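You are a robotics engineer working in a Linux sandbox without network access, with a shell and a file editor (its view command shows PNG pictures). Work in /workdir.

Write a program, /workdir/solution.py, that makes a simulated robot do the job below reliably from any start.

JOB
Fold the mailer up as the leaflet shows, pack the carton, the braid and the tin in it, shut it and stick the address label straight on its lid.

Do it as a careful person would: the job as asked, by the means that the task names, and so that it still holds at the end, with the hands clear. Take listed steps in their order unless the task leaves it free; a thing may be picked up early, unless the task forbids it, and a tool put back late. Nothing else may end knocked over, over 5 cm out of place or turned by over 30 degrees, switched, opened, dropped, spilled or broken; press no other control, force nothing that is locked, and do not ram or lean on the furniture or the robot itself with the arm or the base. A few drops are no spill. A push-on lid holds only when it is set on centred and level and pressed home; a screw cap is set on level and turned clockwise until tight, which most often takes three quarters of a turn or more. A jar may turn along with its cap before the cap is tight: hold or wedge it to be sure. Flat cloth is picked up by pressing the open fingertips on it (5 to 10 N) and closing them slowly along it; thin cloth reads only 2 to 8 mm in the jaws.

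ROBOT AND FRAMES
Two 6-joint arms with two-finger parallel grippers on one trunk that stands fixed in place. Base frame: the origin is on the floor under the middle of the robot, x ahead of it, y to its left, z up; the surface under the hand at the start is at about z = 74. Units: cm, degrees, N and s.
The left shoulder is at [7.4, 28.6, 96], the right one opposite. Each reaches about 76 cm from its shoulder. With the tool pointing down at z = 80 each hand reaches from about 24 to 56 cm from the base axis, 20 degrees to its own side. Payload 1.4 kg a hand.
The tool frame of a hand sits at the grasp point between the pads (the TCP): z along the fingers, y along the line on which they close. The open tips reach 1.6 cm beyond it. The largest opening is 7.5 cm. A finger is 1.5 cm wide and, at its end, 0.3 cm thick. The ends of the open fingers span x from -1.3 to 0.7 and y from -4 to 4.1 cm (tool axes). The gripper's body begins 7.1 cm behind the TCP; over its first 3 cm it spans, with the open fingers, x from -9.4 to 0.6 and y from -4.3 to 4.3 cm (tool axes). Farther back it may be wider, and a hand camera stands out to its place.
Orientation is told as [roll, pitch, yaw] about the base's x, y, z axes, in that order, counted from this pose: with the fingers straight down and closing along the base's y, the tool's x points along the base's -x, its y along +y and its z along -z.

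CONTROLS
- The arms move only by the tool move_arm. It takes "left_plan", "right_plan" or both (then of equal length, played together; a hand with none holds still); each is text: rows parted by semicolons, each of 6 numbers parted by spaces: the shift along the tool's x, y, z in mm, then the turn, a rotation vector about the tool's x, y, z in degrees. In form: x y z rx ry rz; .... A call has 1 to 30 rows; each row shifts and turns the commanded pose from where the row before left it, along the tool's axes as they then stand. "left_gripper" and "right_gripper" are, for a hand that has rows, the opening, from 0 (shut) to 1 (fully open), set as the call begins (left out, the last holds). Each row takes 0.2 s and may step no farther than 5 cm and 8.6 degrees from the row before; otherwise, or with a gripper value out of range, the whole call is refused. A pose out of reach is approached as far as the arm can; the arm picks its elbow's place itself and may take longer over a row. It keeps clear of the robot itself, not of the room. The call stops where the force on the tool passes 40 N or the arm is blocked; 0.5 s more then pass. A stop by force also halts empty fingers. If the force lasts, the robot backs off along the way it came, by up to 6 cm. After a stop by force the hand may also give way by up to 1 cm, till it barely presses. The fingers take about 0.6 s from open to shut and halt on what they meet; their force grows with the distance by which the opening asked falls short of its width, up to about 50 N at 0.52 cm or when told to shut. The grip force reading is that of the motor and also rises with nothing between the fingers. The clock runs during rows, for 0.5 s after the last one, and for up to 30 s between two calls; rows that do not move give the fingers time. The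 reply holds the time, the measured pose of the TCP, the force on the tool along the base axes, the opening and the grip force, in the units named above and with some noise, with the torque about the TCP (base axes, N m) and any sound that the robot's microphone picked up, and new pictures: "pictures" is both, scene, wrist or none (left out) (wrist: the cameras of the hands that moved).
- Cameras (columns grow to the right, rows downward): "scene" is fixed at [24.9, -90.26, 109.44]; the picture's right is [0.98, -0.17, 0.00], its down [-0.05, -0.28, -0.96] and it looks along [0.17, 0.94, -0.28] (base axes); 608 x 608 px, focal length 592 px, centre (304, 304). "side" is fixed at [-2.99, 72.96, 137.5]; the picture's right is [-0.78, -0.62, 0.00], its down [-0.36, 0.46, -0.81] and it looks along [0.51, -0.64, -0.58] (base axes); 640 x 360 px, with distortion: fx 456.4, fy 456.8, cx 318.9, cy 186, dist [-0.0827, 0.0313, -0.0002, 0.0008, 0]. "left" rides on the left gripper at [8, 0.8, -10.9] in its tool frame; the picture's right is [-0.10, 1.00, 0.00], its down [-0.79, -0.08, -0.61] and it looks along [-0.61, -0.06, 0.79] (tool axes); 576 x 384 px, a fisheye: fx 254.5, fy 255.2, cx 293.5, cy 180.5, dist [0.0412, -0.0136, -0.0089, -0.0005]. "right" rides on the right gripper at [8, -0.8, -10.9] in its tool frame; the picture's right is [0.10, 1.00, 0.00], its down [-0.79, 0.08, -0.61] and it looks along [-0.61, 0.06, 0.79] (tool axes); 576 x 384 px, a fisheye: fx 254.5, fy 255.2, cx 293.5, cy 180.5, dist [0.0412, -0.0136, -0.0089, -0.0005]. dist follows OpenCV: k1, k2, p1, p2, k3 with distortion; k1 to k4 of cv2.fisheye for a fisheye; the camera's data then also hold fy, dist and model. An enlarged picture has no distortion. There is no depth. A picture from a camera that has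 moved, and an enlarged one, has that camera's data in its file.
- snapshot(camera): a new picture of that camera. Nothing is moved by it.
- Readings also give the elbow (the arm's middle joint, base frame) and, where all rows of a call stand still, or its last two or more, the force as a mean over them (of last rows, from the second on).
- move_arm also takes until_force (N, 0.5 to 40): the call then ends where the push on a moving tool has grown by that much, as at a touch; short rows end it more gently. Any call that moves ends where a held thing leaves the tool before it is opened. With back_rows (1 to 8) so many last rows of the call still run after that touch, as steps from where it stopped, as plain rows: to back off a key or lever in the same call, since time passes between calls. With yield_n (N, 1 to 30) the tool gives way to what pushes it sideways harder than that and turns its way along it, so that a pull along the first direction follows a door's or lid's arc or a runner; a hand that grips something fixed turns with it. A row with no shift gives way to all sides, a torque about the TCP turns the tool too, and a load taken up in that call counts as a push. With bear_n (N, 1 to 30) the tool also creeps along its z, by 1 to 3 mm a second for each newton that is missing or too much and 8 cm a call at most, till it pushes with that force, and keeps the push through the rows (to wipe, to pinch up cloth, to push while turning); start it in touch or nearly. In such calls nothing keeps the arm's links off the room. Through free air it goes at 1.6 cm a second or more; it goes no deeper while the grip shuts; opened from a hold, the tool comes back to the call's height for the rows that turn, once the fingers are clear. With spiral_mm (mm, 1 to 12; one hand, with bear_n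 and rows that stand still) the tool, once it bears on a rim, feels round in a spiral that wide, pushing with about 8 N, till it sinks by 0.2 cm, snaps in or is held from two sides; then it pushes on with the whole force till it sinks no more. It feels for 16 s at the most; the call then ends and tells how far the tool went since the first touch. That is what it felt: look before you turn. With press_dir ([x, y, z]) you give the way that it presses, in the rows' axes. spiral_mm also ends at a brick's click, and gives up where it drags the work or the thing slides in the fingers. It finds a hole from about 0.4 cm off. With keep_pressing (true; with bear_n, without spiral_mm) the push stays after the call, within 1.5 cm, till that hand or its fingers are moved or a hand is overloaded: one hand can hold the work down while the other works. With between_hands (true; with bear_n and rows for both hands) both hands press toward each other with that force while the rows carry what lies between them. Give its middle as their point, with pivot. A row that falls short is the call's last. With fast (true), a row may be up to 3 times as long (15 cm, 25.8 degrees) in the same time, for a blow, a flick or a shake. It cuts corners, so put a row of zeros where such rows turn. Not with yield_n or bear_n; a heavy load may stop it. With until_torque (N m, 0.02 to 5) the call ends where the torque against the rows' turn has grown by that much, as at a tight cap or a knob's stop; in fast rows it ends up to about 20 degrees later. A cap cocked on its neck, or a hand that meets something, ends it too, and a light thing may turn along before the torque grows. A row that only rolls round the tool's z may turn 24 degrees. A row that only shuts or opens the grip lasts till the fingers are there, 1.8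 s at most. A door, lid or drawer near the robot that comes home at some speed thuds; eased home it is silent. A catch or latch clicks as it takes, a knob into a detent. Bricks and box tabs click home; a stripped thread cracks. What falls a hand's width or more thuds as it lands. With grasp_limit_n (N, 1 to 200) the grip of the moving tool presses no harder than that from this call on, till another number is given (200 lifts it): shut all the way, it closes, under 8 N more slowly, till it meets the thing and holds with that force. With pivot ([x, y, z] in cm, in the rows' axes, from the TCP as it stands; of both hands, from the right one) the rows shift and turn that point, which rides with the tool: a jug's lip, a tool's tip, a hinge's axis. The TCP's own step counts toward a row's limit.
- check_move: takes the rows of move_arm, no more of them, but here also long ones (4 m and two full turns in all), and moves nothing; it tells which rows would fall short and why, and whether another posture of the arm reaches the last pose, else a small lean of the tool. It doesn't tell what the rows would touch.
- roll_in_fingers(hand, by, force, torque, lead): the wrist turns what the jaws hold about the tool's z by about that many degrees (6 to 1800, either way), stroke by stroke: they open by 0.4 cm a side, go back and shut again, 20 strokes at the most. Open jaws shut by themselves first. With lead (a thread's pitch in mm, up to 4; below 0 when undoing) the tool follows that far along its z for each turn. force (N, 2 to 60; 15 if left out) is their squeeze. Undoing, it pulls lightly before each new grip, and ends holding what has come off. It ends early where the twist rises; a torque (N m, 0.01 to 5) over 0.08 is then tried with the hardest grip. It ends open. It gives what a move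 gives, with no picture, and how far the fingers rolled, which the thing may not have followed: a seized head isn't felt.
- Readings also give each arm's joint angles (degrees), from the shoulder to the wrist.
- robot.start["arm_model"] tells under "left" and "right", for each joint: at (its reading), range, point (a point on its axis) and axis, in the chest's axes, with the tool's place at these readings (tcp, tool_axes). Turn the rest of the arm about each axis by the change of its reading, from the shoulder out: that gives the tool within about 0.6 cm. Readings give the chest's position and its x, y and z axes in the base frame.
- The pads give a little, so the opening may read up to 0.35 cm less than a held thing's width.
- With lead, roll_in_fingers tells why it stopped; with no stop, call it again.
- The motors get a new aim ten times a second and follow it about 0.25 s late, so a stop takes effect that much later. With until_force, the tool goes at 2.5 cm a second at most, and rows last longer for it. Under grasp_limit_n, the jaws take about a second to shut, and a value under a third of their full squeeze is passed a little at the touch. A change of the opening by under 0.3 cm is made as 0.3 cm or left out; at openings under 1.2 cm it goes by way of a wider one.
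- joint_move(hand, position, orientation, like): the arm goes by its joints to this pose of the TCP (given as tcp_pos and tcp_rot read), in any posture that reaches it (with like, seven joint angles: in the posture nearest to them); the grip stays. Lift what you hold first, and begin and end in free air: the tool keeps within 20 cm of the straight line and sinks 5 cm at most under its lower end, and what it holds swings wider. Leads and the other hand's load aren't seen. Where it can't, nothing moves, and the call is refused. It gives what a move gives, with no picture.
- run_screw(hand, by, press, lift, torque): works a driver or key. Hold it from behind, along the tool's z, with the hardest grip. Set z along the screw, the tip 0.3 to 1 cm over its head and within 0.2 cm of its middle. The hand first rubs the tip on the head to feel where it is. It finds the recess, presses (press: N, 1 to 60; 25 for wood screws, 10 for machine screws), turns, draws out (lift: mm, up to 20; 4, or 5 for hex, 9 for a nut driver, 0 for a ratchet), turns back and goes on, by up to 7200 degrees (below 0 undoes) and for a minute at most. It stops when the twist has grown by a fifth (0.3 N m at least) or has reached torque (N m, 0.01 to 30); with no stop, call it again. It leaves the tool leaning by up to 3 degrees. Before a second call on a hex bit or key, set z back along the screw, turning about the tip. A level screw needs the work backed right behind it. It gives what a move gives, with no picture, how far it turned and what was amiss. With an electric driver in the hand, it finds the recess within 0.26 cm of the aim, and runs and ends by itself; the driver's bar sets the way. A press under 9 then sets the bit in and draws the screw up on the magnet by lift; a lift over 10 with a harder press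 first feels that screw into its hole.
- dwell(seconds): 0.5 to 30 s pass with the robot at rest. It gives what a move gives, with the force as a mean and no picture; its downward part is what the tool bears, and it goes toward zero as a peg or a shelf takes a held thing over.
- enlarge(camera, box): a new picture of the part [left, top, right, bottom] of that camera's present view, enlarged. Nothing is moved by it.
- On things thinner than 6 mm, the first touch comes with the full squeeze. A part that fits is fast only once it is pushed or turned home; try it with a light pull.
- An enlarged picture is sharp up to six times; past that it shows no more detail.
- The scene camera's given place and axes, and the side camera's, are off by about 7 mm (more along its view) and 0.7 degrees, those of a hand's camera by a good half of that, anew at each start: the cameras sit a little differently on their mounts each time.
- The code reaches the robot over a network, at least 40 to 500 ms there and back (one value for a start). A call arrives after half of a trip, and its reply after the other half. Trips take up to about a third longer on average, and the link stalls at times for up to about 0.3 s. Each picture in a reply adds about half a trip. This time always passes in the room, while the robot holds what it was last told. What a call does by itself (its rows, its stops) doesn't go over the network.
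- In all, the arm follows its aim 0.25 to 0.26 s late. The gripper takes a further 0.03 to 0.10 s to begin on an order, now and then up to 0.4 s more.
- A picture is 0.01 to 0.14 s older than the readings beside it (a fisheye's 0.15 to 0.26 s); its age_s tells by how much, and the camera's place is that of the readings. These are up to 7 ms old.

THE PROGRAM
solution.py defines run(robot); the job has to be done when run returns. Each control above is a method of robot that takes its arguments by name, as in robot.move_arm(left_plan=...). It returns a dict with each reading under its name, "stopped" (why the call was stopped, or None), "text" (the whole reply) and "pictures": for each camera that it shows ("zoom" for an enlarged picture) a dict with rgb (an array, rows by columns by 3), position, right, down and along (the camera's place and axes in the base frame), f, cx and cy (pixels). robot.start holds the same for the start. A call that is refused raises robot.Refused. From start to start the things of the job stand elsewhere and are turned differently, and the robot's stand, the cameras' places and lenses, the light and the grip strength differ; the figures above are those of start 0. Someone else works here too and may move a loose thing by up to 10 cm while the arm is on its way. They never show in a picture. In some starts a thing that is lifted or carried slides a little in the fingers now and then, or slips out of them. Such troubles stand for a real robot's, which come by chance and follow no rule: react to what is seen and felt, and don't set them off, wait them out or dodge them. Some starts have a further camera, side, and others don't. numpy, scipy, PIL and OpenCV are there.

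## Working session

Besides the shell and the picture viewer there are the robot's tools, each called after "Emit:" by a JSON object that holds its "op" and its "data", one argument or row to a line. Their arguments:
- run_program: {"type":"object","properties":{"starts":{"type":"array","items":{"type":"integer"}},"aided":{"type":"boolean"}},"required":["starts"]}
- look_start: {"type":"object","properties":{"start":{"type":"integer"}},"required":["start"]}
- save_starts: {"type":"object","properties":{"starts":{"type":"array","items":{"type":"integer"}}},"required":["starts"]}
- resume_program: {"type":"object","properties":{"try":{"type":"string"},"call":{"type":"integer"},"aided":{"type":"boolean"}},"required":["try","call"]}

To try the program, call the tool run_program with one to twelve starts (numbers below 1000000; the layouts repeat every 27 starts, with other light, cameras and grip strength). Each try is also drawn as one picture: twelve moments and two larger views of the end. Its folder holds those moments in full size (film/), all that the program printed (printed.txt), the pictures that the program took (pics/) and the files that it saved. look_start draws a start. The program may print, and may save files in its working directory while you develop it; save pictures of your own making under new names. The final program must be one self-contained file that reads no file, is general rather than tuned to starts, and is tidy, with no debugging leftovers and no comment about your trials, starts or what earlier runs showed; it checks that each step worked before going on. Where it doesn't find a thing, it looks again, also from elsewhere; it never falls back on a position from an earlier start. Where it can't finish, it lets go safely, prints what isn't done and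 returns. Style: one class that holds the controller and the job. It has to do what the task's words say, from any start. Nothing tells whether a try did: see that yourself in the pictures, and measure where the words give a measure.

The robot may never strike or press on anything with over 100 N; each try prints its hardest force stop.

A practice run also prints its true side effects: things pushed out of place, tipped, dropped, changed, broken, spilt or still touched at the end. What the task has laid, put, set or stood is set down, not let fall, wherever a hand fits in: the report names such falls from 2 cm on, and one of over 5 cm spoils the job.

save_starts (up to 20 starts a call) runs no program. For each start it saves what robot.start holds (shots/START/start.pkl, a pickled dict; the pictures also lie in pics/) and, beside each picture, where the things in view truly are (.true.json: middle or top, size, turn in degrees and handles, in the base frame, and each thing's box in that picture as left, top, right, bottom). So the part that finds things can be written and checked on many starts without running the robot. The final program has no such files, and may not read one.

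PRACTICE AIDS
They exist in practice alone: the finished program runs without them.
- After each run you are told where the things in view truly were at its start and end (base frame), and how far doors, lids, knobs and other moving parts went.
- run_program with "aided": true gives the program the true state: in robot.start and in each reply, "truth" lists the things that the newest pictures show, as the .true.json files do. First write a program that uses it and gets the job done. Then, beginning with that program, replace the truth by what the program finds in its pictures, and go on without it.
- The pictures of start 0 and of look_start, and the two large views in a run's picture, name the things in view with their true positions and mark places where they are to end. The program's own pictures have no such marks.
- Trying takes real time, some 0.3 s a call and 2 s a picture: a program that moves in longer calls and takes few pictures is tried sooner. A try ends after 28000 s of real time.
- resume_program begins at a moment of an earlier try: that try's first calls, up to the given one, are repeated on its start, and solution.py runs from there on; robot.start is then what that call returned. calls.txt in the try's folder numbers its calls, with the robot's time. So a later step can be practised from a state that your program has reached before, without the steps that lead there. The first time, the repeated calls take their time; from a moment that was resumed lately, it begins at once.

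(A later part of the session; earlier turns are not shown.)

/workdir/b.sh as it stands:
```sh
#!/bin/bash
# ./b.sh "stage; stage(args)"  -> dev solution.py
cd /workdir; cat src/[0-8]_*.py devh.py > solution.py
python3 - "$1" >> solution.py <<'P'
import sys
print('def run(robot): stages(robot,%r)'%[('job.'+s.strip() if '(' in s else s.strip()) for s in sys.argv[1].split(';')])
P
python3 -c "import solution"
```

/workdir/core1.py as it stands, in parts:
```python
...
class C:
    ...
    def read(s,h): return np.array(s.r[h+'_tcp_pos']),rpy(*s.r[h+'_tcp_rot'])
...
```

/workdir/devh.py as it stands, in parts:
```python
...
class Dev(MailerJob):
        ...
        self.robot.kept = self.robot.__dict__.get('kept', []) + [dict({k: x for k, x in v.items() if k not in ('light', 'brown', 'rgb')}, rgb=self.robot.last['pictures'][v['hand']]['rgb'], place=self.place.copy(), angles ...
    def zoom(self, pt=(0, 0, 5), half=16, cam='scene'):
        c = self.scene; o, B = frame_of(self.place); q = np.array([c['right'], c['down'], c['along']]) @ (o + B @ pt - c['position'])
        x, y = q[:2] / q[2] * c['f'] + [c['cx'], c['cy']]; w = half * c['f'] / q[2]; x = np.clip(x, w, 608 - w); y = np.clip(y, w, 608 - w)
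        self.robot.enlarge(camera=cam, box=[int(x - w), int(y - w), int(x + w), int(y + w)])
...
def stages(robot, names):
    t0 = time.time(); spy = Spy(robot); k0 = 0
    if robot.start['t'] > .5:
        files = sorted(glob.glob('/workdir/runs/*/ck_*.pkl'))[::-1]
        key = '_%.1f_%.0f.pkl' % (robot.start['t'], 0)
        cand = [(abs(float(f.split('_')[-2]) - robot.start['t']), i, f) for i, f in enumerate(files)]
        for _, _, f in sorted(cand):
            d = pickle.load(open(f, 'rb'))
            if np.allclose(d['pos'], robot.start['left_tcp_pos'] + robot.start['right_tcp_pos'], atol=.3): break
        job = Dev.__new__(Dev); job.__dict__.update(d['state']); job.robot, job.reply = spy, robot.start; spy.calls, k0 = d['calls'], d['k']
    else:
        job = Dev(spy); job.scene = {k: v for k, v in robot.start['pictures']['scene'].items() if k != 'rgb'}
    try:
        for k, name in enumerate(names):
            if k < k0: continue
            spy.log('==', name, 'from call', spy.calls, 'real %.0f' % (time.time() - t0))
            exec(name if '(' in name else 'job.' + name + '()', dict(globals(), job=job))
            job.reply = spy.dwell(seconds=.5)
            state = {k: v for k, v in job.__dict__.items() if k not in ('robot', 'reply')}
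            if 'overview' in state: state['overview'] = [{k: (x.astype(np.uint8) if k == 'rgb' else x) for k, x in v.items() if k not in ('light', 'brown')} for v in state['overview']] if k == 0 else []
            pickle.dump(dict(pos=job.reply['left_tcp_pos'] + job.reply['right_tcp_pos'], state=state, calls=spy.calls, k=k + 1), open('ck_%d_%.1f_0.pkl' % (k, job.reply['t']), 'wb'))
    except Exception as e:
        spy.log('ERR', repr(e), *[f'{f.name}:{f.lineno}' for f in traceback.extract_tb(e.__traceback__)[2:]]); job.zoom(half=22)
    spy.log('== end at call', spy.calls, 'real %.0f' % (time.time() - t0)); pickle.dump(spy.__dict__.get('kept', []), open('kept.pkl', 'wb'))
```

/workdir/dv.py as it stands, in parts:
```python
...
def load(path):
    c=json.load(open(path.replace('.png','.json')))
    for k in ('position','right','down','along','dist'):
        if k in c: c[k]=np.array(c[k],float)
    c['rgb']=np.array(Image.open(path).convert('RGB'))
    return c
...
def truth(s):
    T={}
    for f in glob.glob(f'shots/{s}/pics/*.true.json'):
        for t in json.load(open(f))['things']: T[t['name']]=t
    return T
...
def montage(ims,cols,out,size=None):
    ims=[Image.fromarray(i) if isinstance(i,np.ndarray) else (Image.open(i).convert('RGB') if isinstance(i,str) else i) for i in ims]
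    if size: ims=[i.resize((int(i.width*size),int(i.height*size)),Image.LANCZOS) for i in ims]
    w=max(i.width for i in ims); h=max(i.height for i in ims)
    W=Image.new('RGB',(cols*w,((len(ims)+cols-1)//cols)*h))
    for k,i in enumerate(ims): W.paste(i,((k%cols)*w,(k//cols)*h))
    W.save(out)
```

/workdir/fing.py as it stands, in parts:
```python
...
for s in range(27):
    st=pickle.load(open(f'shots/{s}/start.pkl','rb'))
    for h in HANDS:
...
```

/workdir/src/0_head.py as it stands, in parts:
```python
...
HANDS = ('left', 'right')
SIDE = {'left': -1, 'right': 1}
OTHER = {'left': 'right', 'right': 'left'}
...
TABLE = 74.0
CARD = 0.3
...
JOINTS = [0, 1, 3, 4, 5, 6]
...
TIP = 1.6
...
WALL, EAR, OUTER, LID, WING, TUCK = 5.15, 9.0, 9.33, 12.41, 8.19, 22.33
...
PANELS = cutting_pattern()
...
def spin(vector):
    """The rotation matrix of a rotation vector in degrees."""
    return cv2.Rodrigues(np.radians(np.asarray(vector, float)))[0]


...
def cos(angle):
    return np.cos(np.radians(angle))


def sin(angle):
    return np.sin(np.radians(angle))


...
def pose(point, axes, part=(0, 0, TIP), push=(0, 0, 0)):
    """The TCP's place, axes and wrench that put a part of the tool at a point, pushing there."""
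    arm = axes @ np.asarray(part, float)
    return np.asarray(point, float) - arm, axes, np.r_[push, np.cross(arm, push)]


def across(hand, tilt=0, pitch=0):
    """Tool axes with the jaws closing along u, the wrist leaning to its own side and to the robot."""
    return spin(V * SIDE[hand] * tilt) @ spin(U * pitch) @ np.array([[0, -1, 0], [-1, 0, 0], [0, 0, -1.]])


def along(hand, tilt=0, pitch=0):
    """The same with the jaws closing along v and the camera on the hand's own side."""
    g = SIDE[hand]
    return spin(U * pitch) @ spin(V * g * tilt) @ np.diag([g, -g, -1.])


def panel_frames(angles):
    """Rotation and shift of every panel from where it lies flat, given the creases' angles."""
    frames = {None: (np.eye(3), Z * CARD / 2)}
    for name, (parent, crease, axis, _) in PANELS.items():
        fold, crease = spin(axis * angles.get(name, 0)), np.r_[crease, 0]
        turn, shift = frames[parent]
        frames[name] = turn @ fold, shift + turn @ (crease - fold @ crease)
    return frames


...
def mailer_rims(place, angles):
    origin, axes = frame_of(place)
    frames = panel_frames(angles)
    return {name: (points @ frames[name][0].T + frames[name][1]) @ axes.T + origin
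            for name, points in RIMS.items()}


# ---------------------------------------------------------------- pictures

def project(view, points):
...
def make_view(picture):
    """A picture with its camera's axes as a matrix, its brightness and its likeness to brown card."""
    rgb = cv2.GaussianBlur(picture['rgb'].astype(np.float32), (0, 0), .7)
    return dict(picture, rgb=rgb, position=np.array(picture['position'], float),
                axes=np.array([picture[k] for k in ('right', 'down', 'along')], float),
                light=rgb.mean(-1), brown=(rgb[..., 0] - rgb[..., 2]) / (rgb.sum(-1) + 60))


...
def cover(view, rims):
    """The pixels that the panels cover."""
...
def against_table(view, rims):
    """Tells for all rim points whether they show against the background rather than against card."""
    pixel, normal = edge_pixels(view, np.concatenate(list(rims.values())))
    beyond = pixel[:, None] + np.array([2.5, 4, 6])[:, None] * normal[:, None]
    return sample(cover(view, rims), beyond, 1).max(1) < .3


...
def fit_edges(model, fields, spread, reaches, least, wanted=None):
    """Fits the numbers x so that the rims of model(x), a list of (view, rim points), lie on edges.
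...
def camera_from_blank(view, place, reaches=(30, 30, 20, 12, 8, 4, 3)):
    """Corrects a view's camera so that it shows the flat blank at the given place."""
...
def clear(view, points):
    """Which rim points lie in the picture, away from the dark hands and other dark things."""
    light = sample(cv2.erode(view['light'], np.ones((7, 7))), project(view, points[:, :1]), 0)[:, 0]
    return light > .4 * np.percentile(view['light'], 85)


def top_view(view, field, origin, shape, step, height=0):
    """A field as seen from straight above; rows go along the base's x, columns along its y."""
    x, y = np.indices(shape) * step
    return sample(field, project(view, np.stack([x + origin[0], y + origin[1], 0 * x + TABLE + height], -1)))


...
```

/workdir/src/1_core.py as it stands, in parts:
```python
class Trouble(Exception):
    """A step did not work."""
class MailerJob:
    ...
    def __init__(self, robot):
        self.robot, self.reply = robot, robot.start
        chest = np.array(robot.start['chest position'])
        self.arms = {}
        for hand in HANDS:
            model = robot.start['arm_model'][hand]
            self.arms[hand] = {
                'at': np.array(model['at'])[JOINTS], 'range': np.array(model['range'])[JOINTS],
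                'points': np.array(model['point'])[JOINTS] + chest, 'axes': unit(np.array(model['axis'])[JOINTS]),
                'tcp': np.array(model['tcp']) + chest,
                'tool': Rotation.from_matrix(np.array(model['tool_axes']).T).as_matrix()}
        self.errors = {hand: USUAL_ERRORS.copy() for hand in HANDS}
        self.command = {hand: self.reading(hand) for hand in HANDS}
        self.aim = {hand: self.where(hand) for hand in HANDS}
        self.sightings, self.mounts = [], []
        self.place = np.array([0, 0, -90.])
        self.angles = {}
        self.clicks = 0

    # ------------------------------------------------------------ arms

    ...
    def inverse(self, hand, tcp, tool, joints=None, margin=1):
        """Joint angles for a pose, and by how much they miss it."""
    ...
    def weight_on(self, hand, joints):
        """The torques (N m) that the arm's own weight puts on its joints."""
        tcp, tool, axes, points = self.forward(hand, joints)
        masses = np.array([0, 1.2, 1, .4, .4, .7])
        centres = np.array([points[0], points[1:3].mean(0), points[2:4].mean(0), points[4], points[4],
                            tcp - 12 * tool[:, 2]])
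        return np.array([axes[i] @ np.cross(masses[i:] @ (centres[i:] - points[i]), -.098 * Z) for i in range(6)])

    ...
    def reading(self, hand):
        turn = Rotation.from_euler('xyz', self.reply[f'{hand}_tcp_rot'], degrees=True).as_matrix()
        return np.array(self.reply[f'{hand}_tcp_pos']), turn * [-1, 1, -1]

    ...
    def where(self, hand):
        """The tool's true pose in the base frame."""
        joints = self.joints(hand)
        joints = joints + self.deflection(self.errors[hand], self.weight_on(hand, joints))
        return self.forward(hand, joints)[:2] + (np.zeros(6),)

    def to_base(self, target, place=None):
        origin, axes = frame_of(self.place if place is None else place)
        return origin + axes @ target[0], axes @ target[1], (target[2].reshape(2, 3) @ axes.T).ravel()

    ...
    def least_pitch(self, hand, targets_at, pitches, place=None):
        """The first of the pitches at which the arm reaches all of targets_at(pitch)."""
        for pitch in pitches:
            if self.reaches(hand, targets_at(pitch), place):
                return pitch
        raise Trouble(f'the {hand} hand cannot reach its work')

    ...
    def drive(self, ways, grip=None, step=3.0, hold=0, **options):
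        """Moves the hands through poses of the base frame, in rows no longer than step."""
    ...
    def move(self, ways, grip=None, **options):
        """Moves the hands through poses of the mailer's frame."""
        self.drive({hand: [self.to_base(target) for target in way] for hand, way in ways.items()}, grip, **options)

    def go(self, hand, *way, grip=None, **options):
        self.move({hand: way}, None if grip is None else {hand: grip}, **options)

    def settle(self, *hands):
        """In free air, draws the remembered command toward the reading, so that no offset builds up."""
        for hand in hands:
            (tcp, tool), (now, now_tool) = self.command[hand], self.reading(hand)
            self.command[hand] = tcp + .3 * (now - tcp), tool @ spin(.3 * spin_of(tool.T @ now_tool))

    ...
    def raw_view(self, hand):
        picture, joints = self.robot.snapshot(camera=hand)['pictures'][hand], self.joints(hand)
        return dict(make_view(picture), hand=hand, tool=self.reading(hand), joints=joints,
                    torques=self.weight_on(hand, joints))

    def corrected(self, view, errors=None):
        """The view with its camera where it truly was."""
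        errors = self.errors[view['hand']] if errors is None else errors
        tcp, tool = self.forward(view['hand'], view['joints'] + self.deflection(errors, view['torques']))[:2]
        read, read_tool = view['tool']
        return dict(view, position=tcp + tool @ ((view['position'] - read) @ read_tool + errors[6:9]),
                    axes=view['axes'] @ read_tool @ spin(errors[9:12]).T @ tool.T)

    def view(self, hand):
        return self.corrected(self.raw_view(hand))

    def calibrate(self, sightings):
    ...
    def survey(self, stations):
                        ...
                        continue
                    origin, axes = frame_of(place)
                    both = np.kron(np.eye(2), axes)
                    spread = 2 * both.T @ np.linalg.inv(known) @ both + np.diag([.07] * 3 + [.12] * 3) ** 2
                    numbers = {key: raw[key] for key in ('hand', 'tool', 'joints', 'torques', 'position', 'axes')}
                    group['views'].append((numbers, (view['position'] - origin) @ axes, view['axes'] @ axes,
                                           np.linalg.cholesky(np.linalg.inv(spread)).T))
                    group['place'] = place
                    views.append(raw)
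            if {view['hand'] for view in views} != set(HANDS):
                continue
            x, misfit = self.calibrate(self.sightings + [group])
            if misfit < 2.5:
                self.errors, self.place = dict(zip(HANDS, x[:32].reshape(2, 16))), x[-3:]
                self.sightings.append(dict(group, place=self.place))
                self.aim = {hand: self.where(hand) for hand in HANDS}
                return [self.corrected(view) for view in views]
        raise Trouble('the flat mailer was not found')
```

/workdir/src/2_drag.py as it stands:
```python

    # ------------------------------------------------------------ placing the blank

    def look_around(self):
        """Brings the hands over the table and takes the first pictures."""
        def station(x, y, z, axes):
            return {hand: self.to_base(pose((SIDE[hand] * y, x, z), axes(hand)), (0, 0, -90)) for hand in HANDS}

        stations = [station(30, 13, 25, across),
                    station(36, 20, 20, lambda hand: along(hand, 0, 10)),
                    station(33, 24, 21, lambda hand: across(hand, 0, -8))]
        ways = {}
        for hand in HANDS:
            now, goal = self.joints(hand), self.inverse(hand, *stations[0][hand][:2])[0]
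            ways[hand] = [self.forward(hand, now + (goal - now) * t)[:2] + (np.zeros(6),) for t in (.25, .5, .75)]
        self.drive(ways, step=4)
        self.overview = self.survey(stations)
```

```bash
cd /workdir; cat >> src/0_head.py <<'E'


def table_colour(view, place):
    """The colour of the table round the flat blank."""
    blank = cover(view, mailer_rims(place, {}))
    ring = cv2.dilate(blank, np.ones((25, 25))) > cv2.dilate(blank, np.ones((7, 7)))
    return np.median(view['rgb'][ring & (view['light'] > .4 * np.percentile(view['light'], 85))], 0)


def slate_things(views, place):
    """The outlines, on the table, of the slate-blue things: the tray and the label feeder."""
    origin, shape, step = np.array([17, -70]), (120, 280), .5
    blue = plain = 0
    for view in views:
        colour = ndimage.uniform_filter(top_view(view, view['rgb'], origin, shape, step, .5), (3, 3, 1))
        colour = colour / table_colour(view, place)
        light = colour.mean(-1)
        bluish = (colour[..., 2] > 1.1 * colour[..., 0]) & (light > .15) & (light < .9)
        blue, plain = blue + bluish, plain + (~bluish & (light > .45))
    mask = cv2.morphologyEx((blue > plain).astype(np.uint8), cv2.MORPH_OPEN, np.ones((3, 3)))
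    mask = cv2.morphologyEx(mask, cv2.MORPH_CLOSE, np.ones((5, 5)))
    outlines = cv2.findContours(mask, cv2.RETR_EXTERNAL, cv2.CHAIN_APPROX_SIMPLE)[0]
    hulls = [cv2.convexHull(outline)[:, 0, ::-1] * step + origin for outline in outlines]
    return [hull for hull in hulls if 40 < cv2.contourArea(hull.astype(np.float32)) < 700]
E
cat > t.py <<'E'
from dv import truth,montage
import pickle,time,glob
exec(open('src/0_head.py').read())
def draw(views,place,s):
    T=truth(s); H=slate_things(views,place); im=np.nan_to_num(np.nanmedian([top_view(v,v['rgb'],(10,-70),(140,280),.5) for v in views],0)).astype(np.uint8).copy()
    px=lambda P:np.int32((np.array(P)[:,:2]-(10,-70))[:,::-1]*2)
    for h in H: cv2.polylines(im,[px(h)],True,(255,0,0))
    l=T['address label']; B=spin(Z*l['yaw']); cv2.polylines(im,[px([l['centre']+B@[a*6,4.05+b*5.9,0] for a,b in ((1,1),(1,-1),(-1,-1),(-1,1))])],True,(0,255,0))
    cv2.putText(im,str(s),(3,14),0,.5,(255,255,0)); return im
d=pickle.load(open(glob.glob('runs/045*/ck_0*')[0],'rb'))['state']; views=[]
for v in d['overview']: v=dict(v,rgb=v['rgb'].astype(np.float32)); v['light']=v['rgb'].mean(-1); views.append(v)
ims=[draw(views,d['place'],2)]
for s in range(0,27,2):
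    st=pickle.load(open(f'shots/{s}/start.pkl','rb')); m=truth(s)['mailer']; pl=[*m['centre'][:2],m['yaw']]
    ims.append(draw([camera_from_blank(make_view(st['pictures'][h]),pl)[0] for h in HANDS],pl,s))
montage(ims,4,'v/m.png')
E
python3 t.py 2>/dev/null
```

```text
(no output)
```

View /workdir/v/m.png

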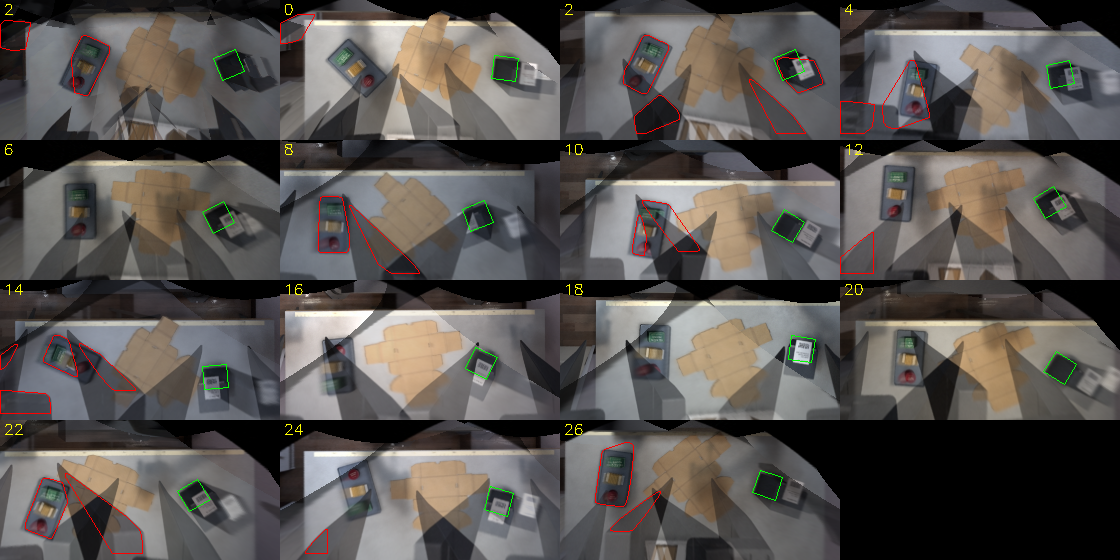

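```bash
cd /workdir; python3 - <<'E'
s=open('src/0_head.py').read()
s=s.replace("""def table_colour(""","""def own_hand(view):
    \"\"\"The pixels in which a hand camera sees its own gripper.\"\"\"
    tcp, axes = view['tool']
    mask = np.zeros(view['light'].shape, np.uint8)
    finger = np.array([(.7, 0, TIP), (-.6, 0, TIP), (.7, .6, 0), (-9.4, 0, -5.2), (-9.4, 1.5, -6.3), (.7, 2.3, -5.3),
                       (.7, 0, -6.3)]) + V * view['gap'] / 2
    palm = np.array([(x, y, z) for x in (.7, -9.4) for y in (-6, 0, 6) for z in (-6.3, -12)])
    for part in (finger, finger * [1, -1, 1], palm):
        cv2.fillConvexPoly(mask, cv2.convexHull(project(view, tcp + part @ axes.T).astype(np.int32)), 1)
    return cv2.dilate(mask, np.ones((13, 13))) > 0


def table_colour(""")
s=s.replace("""        colour = ndimage.uniform_filter(top_view(view, view['rgb'], origin, shape, step, .5), (3, 3, 1))
        colour = colour / table_colour(view, place)
""","""        rgb = np.where(own_hand(view)[..., None], np.nan, cv2.blur(view['rgb'], (3, 3)))
        colour = top_view(view, rgb, origin, shape, step, .5) / table_colour(view, place)
""")
open('src/0_head.py','w').write(s)
s=open('src/1_core.py').read()
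s=s.replace("""joints=joints,
                    torques=self.weight_on(hand, joints))""","""joints=joints,
                    torques=self.weight_on(hand, joints), gap=self.reply[f'{hand}_finger_gap'])""")
s=s.replace("""        return dict(view, position=tcp + tool @ (""","""        return dict(view, tool=(tcp, tool), position=tcp + tool @ (""")
open('src/1_core.py','w').write(s)
s=open('t.py').read()
s=s.replace("views.append(v)","v['gap']=7.5; views.append(v)")
s=s.replace("[camera_from_blank(make_view(st['pictures'][h]),pl)[0] for h in HANDS]","[vw(st,h,pl) for h in HANDS]")
s=s.replace("d=pickle","""def vw(st,h,pl):
    v=make_view(st['pictures'][h]); w=camera_from_blank(v,pl)[0]; p=np.array(st[h+'_tcp_pos']); R=Rotation.from_euler('xyz',st[h+'_tcp_rot'],degrees=True).as_matrix()*[-1,1,-1]
    Q=w['axes'].T@v['axes']; return dict(w,gap=7.5,tool=(w['position']+Q@(p-v['position']),Q@R))
d=pickle""")
open('t.py','w').write(s)
E
python3 t.py 2>&1 | grep -v -i warn | tail -3
```

```text
  T=truth(s); H=slate_things(views,place); im=np.nan_to_num(np.nanmedian([top_view(v,v['rgb'],(10,-70),(140,280),.5) for v in views],0)).astype(np.uint8).copy()
```

View /workdir/v/m.png

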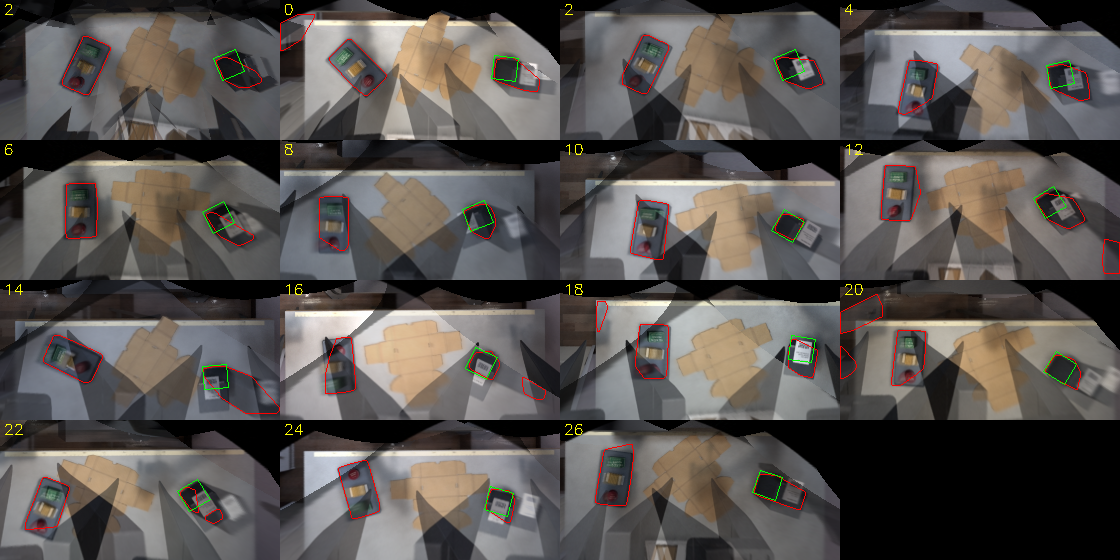

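```bash
cd /workdir; python3 - <<'E'
s=open('src/0_head.py').read()
s=s.replace("blue = plain = 0","blue = dark = plain = 0")
s=s.replace("""        blue, plain = blue + bluish, plain + (~bluish & (light > .45))
    mask = cv2.morphologyEx((blue > plain).astype(np.uint8), cv2.MORPH_OPEN, np.ones((3, 3)))
""","""        blue, dark, plain = blue + bluish, dark + (light < .3), plain + (~bluish & (light > .45))
    mask = cv2.morphologyEx((blue > plain).astype(np.uint8), cv2.MORPH_OPEN, np.ones((3, 3)))
    mask = cv2.morphologyEx(cv2.dilate(mask, np.ones((17, 17))) & (blue + dark > plain), cv2.MORPH_OPEN, np.ones((3, 3)))
""")
s=s.replace("""def panel_frames(""","""def tip_for(pitch):
    \"\"\"The corner of the shut fingertips that is lowest when the hand is pitched back.\"\"\"
    return np.array([.7 * np.clip(pitch / 5, 0, 1), 0, TIP])


def arc(crease, out, upright, gap, corner=0):
    \"\"\"Gives poses in which the outer finger's pad works on a flap, at an angle and a radius from its crease.

    The flap lies along `out`; `upright` are the tool's axes with the jaws closing that way.
    \"\"\"
    crease, out = np.asarray(crease, float), np.asarray(out, float)

    def at(angle, radius, tilt, inward=0, onward=0, down=0, up=0, gap=gap):
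        ray, ahead = out * cos(angle) + Z * sin(angle), Z * cos(angle) - out * sin(angle)
        return pose(crease + radius * ray + up * Z, spin(np.cross(Z, out) * tilt) @ upright,
                    (corner, np.sign(upright[:, 1] @ out) * gap / 2, TIP), onward * ahead - inward * ray - down * Z)
    return at


def lifted(target, shift):
    return target[0] + shift, target[1], np.zeros(6)


def panel_frames(""")
s=s.replace("""def table_colour(""","""def card_evidence(view):
    \"\"\"Per pixel +1 for card, -1 for table, and 0 where a hand or something dark is seen.\"\"\"
    grey, card = view['browns']
    evidence = np.clip((view['brown'] - grey) / (card - grey) * 2 - 1, -1, 1)
    return evidence * ((view['light'] > .3 * np.percentile(view['light'], 85)) & ~own_hand(view))


def likeliest(views, place, angles, name, candidates):
    \"\"\"The angle of one crease that best explains where the pictures show card.\"\"\"
    evidence = [card_evidence(view) for view in views]
    scores = [sum((cover(view, rims) * seen).sum() for view, seen in zip(views, evidence))
              for rims in (mailer_rims(place, {**angles, name: angle}) for angle in candidates)]
    return candidates[int(np.argmax(scores))]


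def table_colour(""")
open('src/0_head.py','w').write(s)
s=open('src/1_core.py').read()
s=s.replace("""        self.sightings, self.mounts = [], []
""","""        self.sightings, self.mounts, self.browns = [], [], {}
""").replace("""        self.clicks = 0
""","""        self.clicks = 0
        self.pinned = None
""")
s=s.replace("""        return self.corrected(self.raw_view(hand))
""","""        return dict(self.corrected(self.raw_view(hand)), browns=self.browns[hand])

    def locate(self, views, creases=(), reaches=(12, 8, 4, 3), fixed=False):
        \"\"\"Fits the mailer's place and the named creases to its outline; gives the share of it that fits.\"\"\"
        def state(x):
            return self.place + x[:3], {**self.angles, **{name: self.angles.get(name, 0) + change
                                                          for name, change in zip(creases, x[3:])}}

        def model(x):
            points = np.concatenate(list(mailer_rims(*state(x)).values()))
            return [(view, points + Z * CARD / 2) for view in views]

        def wanted(x):
            return np.concatenate([against_table(view, mailer_rims(*state(x))) for view in views])

        spread = ([.02, .02, .1] if fixed else [1, 1, 3]) + [10] * len(creases)
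        x, _, seen = fit_edges(model, [view['brown'] for view in views], spread, reaches, .05, wanted)
        visible = wanted(x) & np.concatenate([clear(view, points) for view, points in model(x)])
        self.place, self.angles = state(x)
        return (seen & visible).sum() / max(visible.sum(), 30)
""")
s=s.replace("""                    views.append(raw)
""","""                    views.append(raw)
                    inside = cv2.erode(cover(view, mailer_rims(place, {})), np.ones((7, 7))) > own_hand(raw)
                    red, green, blue = table_colour(view, place)
                    self.browns[hand] = (red - blue) / (red + green + blue + 60), np.median(view['brown'][inside])
""")
s=s.replace("""    def settle(""","""    def pin(self, hand, u, v, tilt=25, pitches=(0, 8, 16, 24, 32), force=15):
        \"\"\"Holds the card down on the table with one hand's shut fingertips.\"\"\"
        def at(pitch, up=0, push=(0, 0, 0)):
            return pose((u, v, CARD + up), across(hand, tilt, pitch), tip_for(pitch), push)

        pitch = self.least_pitch(hand, lambda p: [at(p), at(p, 9)], pitches)
        self.go(hand, at(pitch, 9), at(pitch, 1), grip=0)
        self.go(hand, at(pitch, -.1), at(pitch, -.1, -force * Z), step=.4)
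        self.pinned = hand, np.array([u, v, CARD - .1]), across(hand, tilt, pitch), tip_for(pitch), -force * Z

    def unpin(self, up=9):
        hand, point, axes, part, _ = self.pinned
        self.go(hand, pose(point + .2 * Z, axes, part), pose(point + up * Z, axes, part))
        self.pinned = None

    def work(self, hand, *way, grip=None, **options):
        \"\"\"Moves one hand while the pinning hand takes up its sideways push.\"\"\"
        holder, point, axes, part, push = self.pinned
        bracing = [pose(point, axes, part, push - target[2][:3] * [.8, .8, 0]) for target in way]
        self.move({hand: way, holder: bracing}, None if grip is None else {hand: grip}, **options)

    def settle(""")
open('src/1_core.py','w').write(s)
s=open('src/2_drag.py').read()
s=s.replace("        self.overview = self.survey(stations)\n","""        for _ in range(2):
            things = slate_things(self.survey(stations), self.place)
            sides = [[thing for thing in things if g * (thing[:, 1].mean() - self.place[1]) > 15] for g in (-1, 1)]
            if all(sides):
                self.tray, self.feeder = (min(side, key=lambda thing: np.linalg.norm(thing.mean(0) - self.place[:2]))
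                                          for side in sides)
                return
            stations = [station(32, 16, 27, across), station(38, 30, 24, lambda hand: across(hand, 0, -8))]
        raise Trouble('the tray and the label feeder were not both found')

    def crowding(self, places):
        \"\"\"By how much the flat blank, at each of these places, comes too near the tray and the feeder.\"\"\"
        outline = np.concatenate(list(mailer_rims((0, 0, 0), {}).values()))[::4, 0, :2] @ [1, 1j]
        spots = (places[..., :2] @ [1, 1j])[..., None] + np.exp(1j * np.radians(places[..., 2:])) * outline
        rows, columns = np.clip(spots.real * 4, 0, 399).astype(int), np.clip(spots.imag * 4 + 300, 0, 599).astype(int)
        total = 0
        for thing, room in ((self.tray, 1), (self.feeder, 2)):
            inside = cv2.fillPoly(np.zeros((400, 600), np.uint8), [np.int32(thing[:, ::-1] * 4 + [300, 0])], 1)
            distance = (ndimage.distance_transform_edt(1 - inside) - ndimage.distance_transform_edt(inside)) / 4
            total = total + np.maximum(0, room - distance[rows, columns].min(-1)) ** 1.5
        return total

    def working_place(self):
        \"\"\"A free place for the blank, square to the robot and as central as the table allows.\"\"\"
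        x = np.clip(37, self.place[0] - 12, self.place[0] + 4)
        places = np.stack(np.meshgrid(x + np.arange(-1.5, 3, .5), np.arange(-16, 16.1, .5), np.arange(-100, -79, 2.5)), -1)
        cost = 12 * self.crowding(places) + np.abs(places - [x, 0, -90]) @ [3, 1, .7]
        return places.reshape(-1, 3)[cost.argmin()]

    def sliding_path(self, goal):
        \"\"\"Places through which the blank gets to the goal without sweeping anything aside.\"\"\"
        detours = np.stack(np.meshgrid(np.arange(-8, 7, 2), np.arange(-8, 9, 2), [-.35, 0, .35]), -1).reshape(-1, 3)
        vias = (self.place + goal) / 2 + detours * [1, 1, goal[2] - self.place[2]]
        paths = np.concatenate([np.linspace(self.place, vias, 7, axis=1), np.linspace(vias, goal, 7, axis=1)[:, 1:]], 1)
        cost = 10 * self.crowding(paths).sum(1) + np.abs(detours) @ [1, 1, 6] + 5 * np.maximum(0, 33 - vias[:, 0])
        return paths[cost.argmin(), ::3]

    def press_points(self, path):
        \"\"\"Two points of the blank, one for each hand, that stay in easy reach all along the path.\"\"\"
        card = np.zeros((200, 200), np.uint8)
        for panel in PANELS.values():
            cv2.fillPoly(card, [np.int32(np.array(panel[3])[:, ::-1] * 3 + 100)], 1)
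        card, best = cv2.erode(card, np.ones((9, 9))), (np.inf, None)
        for u, v, slant in np.ndindex(7, 6, 7):
            line = spin(Z * (10 * slant - 30 - 90 - (path[0, 2] + path[-1, 2]) / 2))[:, 0]
            points = {hand: np.array([2 * u - 6, 2 * v - 6, CARD]) + SIDE[hand] * 9.5 * line for hand in HANDS}
            if all(card[tuple(np.int32(point[:2] * 3 + 100))] for point in points.values()):
                cost = .1 * np.hypot(2 * u - 6, 2 * v - 9) + .3 * abs(slant - 3)
                for hand, point in points.items():
                    spots = np.array([origin + axes @ point for origin, axes in map(frame_of, path)])
                    far = np.linalg.norm(spots[:, :2] - self.arms[hand]['points'][0, :2], axis=1).max()
                    cost += max(0, far - 46) ** 1.5 / 2 + 2 * max(0, 30 - spots[:, 0].min())
                best = min(best, (cost, points), key=lambda choice: choice[0])
        return best[1]

    def slide(self, path):
        \"\"\"Drags the flat blank along a path with a fingertip of each hand.\"\"\"
        square, ways = (0, 0, -90), {}
        for hand, point in self.press_points(path).items():
            spots = [spin(Z * 90) @ (origin + axes @ point - TABLE * Z) for origin, axes in map(frame_of, path)]

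            def at(k, up=0, push=(0, 0, 0), hand=hand, spots=spots):
                pitch = self.least_pitch(hand, lambda p: [pose(spots[k] + z * Z, across(hand, 12, p)) for z in (0, 6)],
                                         range(0, 46, 5), square)
                return self.to_base(pose(spots[k] + up * Z, across(hand, 12, pitch), tip_for(pitch), push), square)

            pulls = [7 * step / max(.4, np.linalg.norm(step)) - 8 * Z for step in np.diff(spots, axis=0)]
            last = len(spots) - 1
            ways[hand] = ([at(0, 7), at(0, 1)], [at(0, -.2), at(0, -.1, -8 * Z), at(0, -.1, pulls[0])],
                          [at(k + 1, -.1, pull) for k, pull in enumerate(pulls)],
                          [at(last, -.1, -8 * Z), at(last, .3), at(last, 1), at(last, 8)])
        for k, (step, hold) in enumerate(((3, 0), (.4, 0), (1, 1), (3, 0))):
            self.drive({hand: ways[hand][k] for hand in HANDS}, {hand: 0 for hand in HANDS}, step, hold)

    def station(self, u, v, z, axes):
        return {hand: self.to_base(pose((SIDE[hand] * u, v, z), axes(hand))) for hand in HANDS}

    def square_up(self):
        \"\"\"Brings the blank to its working place and calibrates the arms there.\"\"\"
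        goal = self.working_place()
        for _ in range(4):
            if (np.abs(goal - self.place) < [.8, .8, 2]).all():
                break
            self.slide(self.sliding_path(goal))
            self.place = goal
            self.survey([self.station(11, -6, 17, lambda hand: across(hand, 5, -5))])
        else:
            raise Trouble('the blank would not slide to its working place')
        self.survey([self.station(12, -4, 11, lambda hand: along(hand, 0, 15)),
                     self.station(9, -6, 12, lambda hand: along(hand, 25, -5)),
                     self.station(12, -1, 10, lambda hand: across(hand, 35, 0)),
                     self.station(10, 2, 12, lambda hand: across(hand, 10, 25))])
""")
open('src/2_drag.py','w').write(s)
E
cat > src/3_fold.py <<'E'

    # ------------------------------------------------------------ folding the box

    def measure(self, hands, name, candidates):
        """Looks at one crease and gives its angle."""
        views = [self.view(hand) for hand in hands]
        self.angles[name] = likeliest(views, self.place, self.angles, name, candidates)
        self.locate(views, [name])
        return self.angles[name]

    def bite(self, hand, at, edge, gap, top=40):
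        """Catches a flat flap's edge with a finger pad and bends it up far enough to stay off the table."""
        self.go(hand, at(0, edge + .45, 8, up=9), at(0, edge + .45, 8, up=1.2), grip=gap)
        self.go(hand, at(0, edge + .45, 8), at(0, edge + .45, 8, down=14), step=.3)
        self.work(hand, at(0, edge, 8, inward=12, down=10), step=.3, hold=1)
        self.work(hand, at(0, edge, 8, inward=12), *[at(a, edge, 8, inward=12, onward=3) for a in np.linspace(0, top, 5)[1:]])
        self.work(hand, at(top, edge, 8, inward=3, onward=3), at(top - 4, edge + 1.2, 8), at(15, edge + 1.2, 20))

    def crease_back_ear(self, hand):
        """Folds a back ear right over, so that it springs back to stand upright."""
        g, v, edge, gap, name = SIDE[hand], 7.5, 4.65, 4.5, f'{hand} back ear'

        def path(pitch):
            return arc((g * EAR, v, 0), g * U, across(hand, 0, pitch), gap, tip_for(pitch)[0])

        at = path(self.least_pitch(hand, lambda p: [path(p)(0, edge, 8), path(p)(0, edge, 8, up=9), path(p)(90, edge, 28)],
                                   range(5, 41, 5)))
        for _ in range(5):
            self.pin(OTHER[hand], -g * 2.5, v)
            if self.angles.get(name, 0) < 12:
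                self.bite(hand, at, edge, gap)
            else:
                self.go(hand, at(15, edge + 1.2, 20, up=8), at(15, edge + 1.2, 20), grip=gap)
            self.go(hand, at(3, edge + .7, 28), at(6, edge - .4, 28), *[at(a, edge - .8, 28) for a in (20, 35, 50)],
                    *[at(a, edge - 1.1, 28 + (a - 65) / 12, up=.15) for a in range(65, 166, 20)],
                    at(180, edge - 1.1, 37, down=3, up=.6), step=1, hold=2)
            self.peek(hand)
            self.go(hand, *[at(a, edge - .5, 30, up=.3) for a in (150, 120, 90, 65)], at(65, edge + 4, 20), step=2)
            self.unpin()
            if self.measure(HANDS, name, range(0, 131, 5)) > 65:
                return
        raise Trouble(f'the {name} would not fold')
E
python3 - <<'E'
s=open('/workdir/devh.py').read()
s=s.replace("    def zoom(","""    def locate(self, views, creases=(), *a, **k):
        sh = super().locate(views, creases, *a, **k); self.log('== loc %.2f' % sh, self.place, {n: round(float(self.angles[n])) for n in creases}); return sh
    def working_place(self):
        g = super().working_place(); self.log('== goal', g, self.crowding(g[None])); return g
    def zoom(""")
s=s.replace("""            if 'overview' in state: state['overview'] = [{k: (x.astype(np.uint8) if k == 'rgb' else x) for k, x in v.items() if k not in ('light', 'brown')} for v in state['overview']] if k == 0 else []\n""","")
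open('/workdir/devh.py','w').write(s)
E
cat > mock.py <<'E'
"""kinematic mock: catches python errors and unreachable poses"""
from dv import truth
import pickle,sys
exec(open('solution.py').read())
class Mock:
    Refused=RuntimeError
    def __init__(s,st): s.start=st; s.r={k:v for k,v in st.items() if k not in('pictures','arm_model')}; s.t=0; s.trace=[]
    def move_arm(s,**k):
        for h in HANDS:
            if h+'_gripper' in k: assert 0<=k[h+'_gripper']<=1; s.r[h+'_finger_gap']=k[h+'_gripper']*7.5
        P={}
        for h in HANDS:
            p=np.array(s.r[h+'_tcp_pos']); R=Rotation.from_euler('xyz',s.r[h+'_tcp_rot'],degrees=True).as_matrix()*[-1,1,-1]; P[h]=[(p,R)]
            if h+'_plan' not in k: continue
            rows=np.array([r.split() for r in k[h+'_plan'].split(';')],float); n=len(rows); q=np.array(s.r[h+'_joint angles'])[JOINTS]
            assert n<=30 and np.linalg.norm(rows[:,:3],axis=1).max()<=50 and np.linalg.norm(rows[:,3:],axis=1).max()<=8.6,rows
            for r in rows: p=p+R@r[:3]/10; R=R@spin(r[3:]); P[h].append((p,R)); q=s.job.inverse(h,p,R,q)[0]
            s.r[h+'_tcp_pos']=list(p); s.r[h+'_tcp_rot']=list(Rotation.from_matrix(R*[-1,1,-1]).as_euler('xyz',degrees=True)); s.r[h+'_joint angles']=list(np.insert(q,2,0))
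        s.t+=.2*n+.5; s.r['t']=round(s.t,1); s.r['text']=''; s.trace.append((P,{h:s.r[h+'_finger_gap'] for h in HANDS})); return dict(s.r)
    def dwell(s,**k): return dict(s.r)
def rect(c,sz,yaw): return np.array([np.array(c)[:2]+(spin(Z*yaw)@[a*sz[0]/2,b*sz[1]/2,0])[:2] for a,b in ((1,1),(1,-1),(-1,-1),(-1,1))])
class MJ(MailerJob):
    def peek(s,*a): pass
    def zoom(s,*a,**k): pass
    def log(s,*a): pass
    def view(s,h): return None
    def survey(s,stations):
        for st in stations: s.drive({h:[st[h]] for h in HANDS},{h:7.5 for h in HANDS},step=4)
    def measure(s,hands,name,c,*a,**k): s.angles[name]=90; return 90
    def locate(s,*a,**k): return 1
def make(n):
    st=pickle.load(open(f'shots/{n}/start.pkl','rb')); r=Mock(st); j=MJ(r); r.job=j; T=truth(n); m=T['mailer']; l=T['address label']; tr=T.get('order tray')
    if tr is None:
        cs=np.array([T[k]['centre'] for k in ('carton','braid','tin') if k in T]); d=cs[0]-cs[-1]; tr=dict(centre=cs.mean(0),yaw=np.degrees(np.arctan2(d[1],d[0]))+90)
    j.tray=rect(tr['centre'],(15,27),tr['yaw']); j.feeder=rect(l['centre']+spin(Z*l['yaw'])@[0,4.05,0],(12,11.8),l['yaw']); j.place=np.array([*m['centre'][:2],m['yaw']]); j.T=T
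    for h in HANDS:
        p,R,_=j.to_base(pose((SIDE[h]*20,33,21),across(h)),(0,0,-90)); r.r[h+'_tcp_pos']=list(p); r.r[h+'_tcp_rot']=[0,0,0]; r.r[h+'_joint angles']=list(np.insert(j.inverse(h,p,R)[0],2,0))
    j.reply=dict(r.r); j.command={h:j.reading(h) for h in HANDS}; j.aim={h:j.where(h) for h in HANDS}; return j
if __name__=='__main__':
    for n in range(27):
        j=make(n); g=j.working_place(); p=j.sliding_path(g); o=f'{n} goal {g} crowd {j.crowding(p).max():.1f} {j.crowding(p)[-1]:.1f}'
        try: j.square_up(); j.crease_back_ear('right'); j.crease_back_ear('left'); o+=f' t={j.robot.t:.0f}'
        except Trouble as e: o+=' '+str(e)+' '.join(f.name for f in traceback.extract_tb(e.__traceback__))
        print(o)
E
./b.sh "look_around; square_up; crease_back_ear('right'); crease_back_ear('left')"; time python3 mock.py
```

```text
0 goal [ 37.   3. -90.] crowd 0.0 0.0 t=70
1 goal [ 37.   0. -90.] crowd 0.1 0.0 t=68
2 goal [ 37.  10. -90.] crowd 0.0 0.0 t=68
3 goal [ 37.   1. -90.] crowd 0.0 0.0 t=66
4 goal [ 37.    0.  -92.5] crowd 0.0 0.0 t=69
5 goal [ 37.   3. -90.] crowd 1.8 0.0 t=68
6 goal [ 37.    3.5 -90. ] crowd 2.1 0.0 t=68
7 goal [ 37.    1.5 -90. ] crowd 0.0 0.0 t=66
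8 goal [ 37.   0. -90.] crowd 0.0 0.0 t=70
9 goal [ 37.  -1. -90.] crowd 0.0 0.0 t=67
10 goal [ 37.   0. -95.] crowd 0.0 0.0 t=69
11 goal [ 37.   0. -90.] crowd 0.1 0.0 t=68
12 goal [ 37.   0. -90.] crowd 0.0 0.0 t=66
13 goal [ 37.   0. -90.] crowd 0.0 0.0 t=68
14 goal [ 38.5   0.  -90. ] crowd 0.4 0.0 t=71
15 goal [ 37.   3. -90.] crowd 0.0 0.0 t=69
16 goal [ 37.   0. -90.] crowd 0.0 0.0 t=67
17 goal [ 37.   0. -90.] crowd 0.0 0.0 t=68
18 goal [ 37.    9.5 -90. ] crowd 0.0 0.0 t=68
19 goal [ 37.   0. -90.] crowd 0.0 0.0 t=68
20 goal [ 37.   0. -90.] crowd 0.0 0.0 t=68
21 goal [ 36.2   7.5 -90. ] crowd 0.0 0.0 t=66
22 goal [ 37.   -1.5 -90. ] crowd 0.0 0.0 t=70
23 goal [ 37.    7.5 -90. ] crowd 0.0 0.0 t=67
24 goal [ 37.    2.5 -90. ] crowd 1.5 0.0 t=67
25 goal [ 37.  10. -90.] crowd 0.0 0.0 t=68
26 goal [ 37.   0. -90.] crowd 0.0 0.0 t=68
real	0m37.243s
user	0m35.316s
sys	0m0.850s
```

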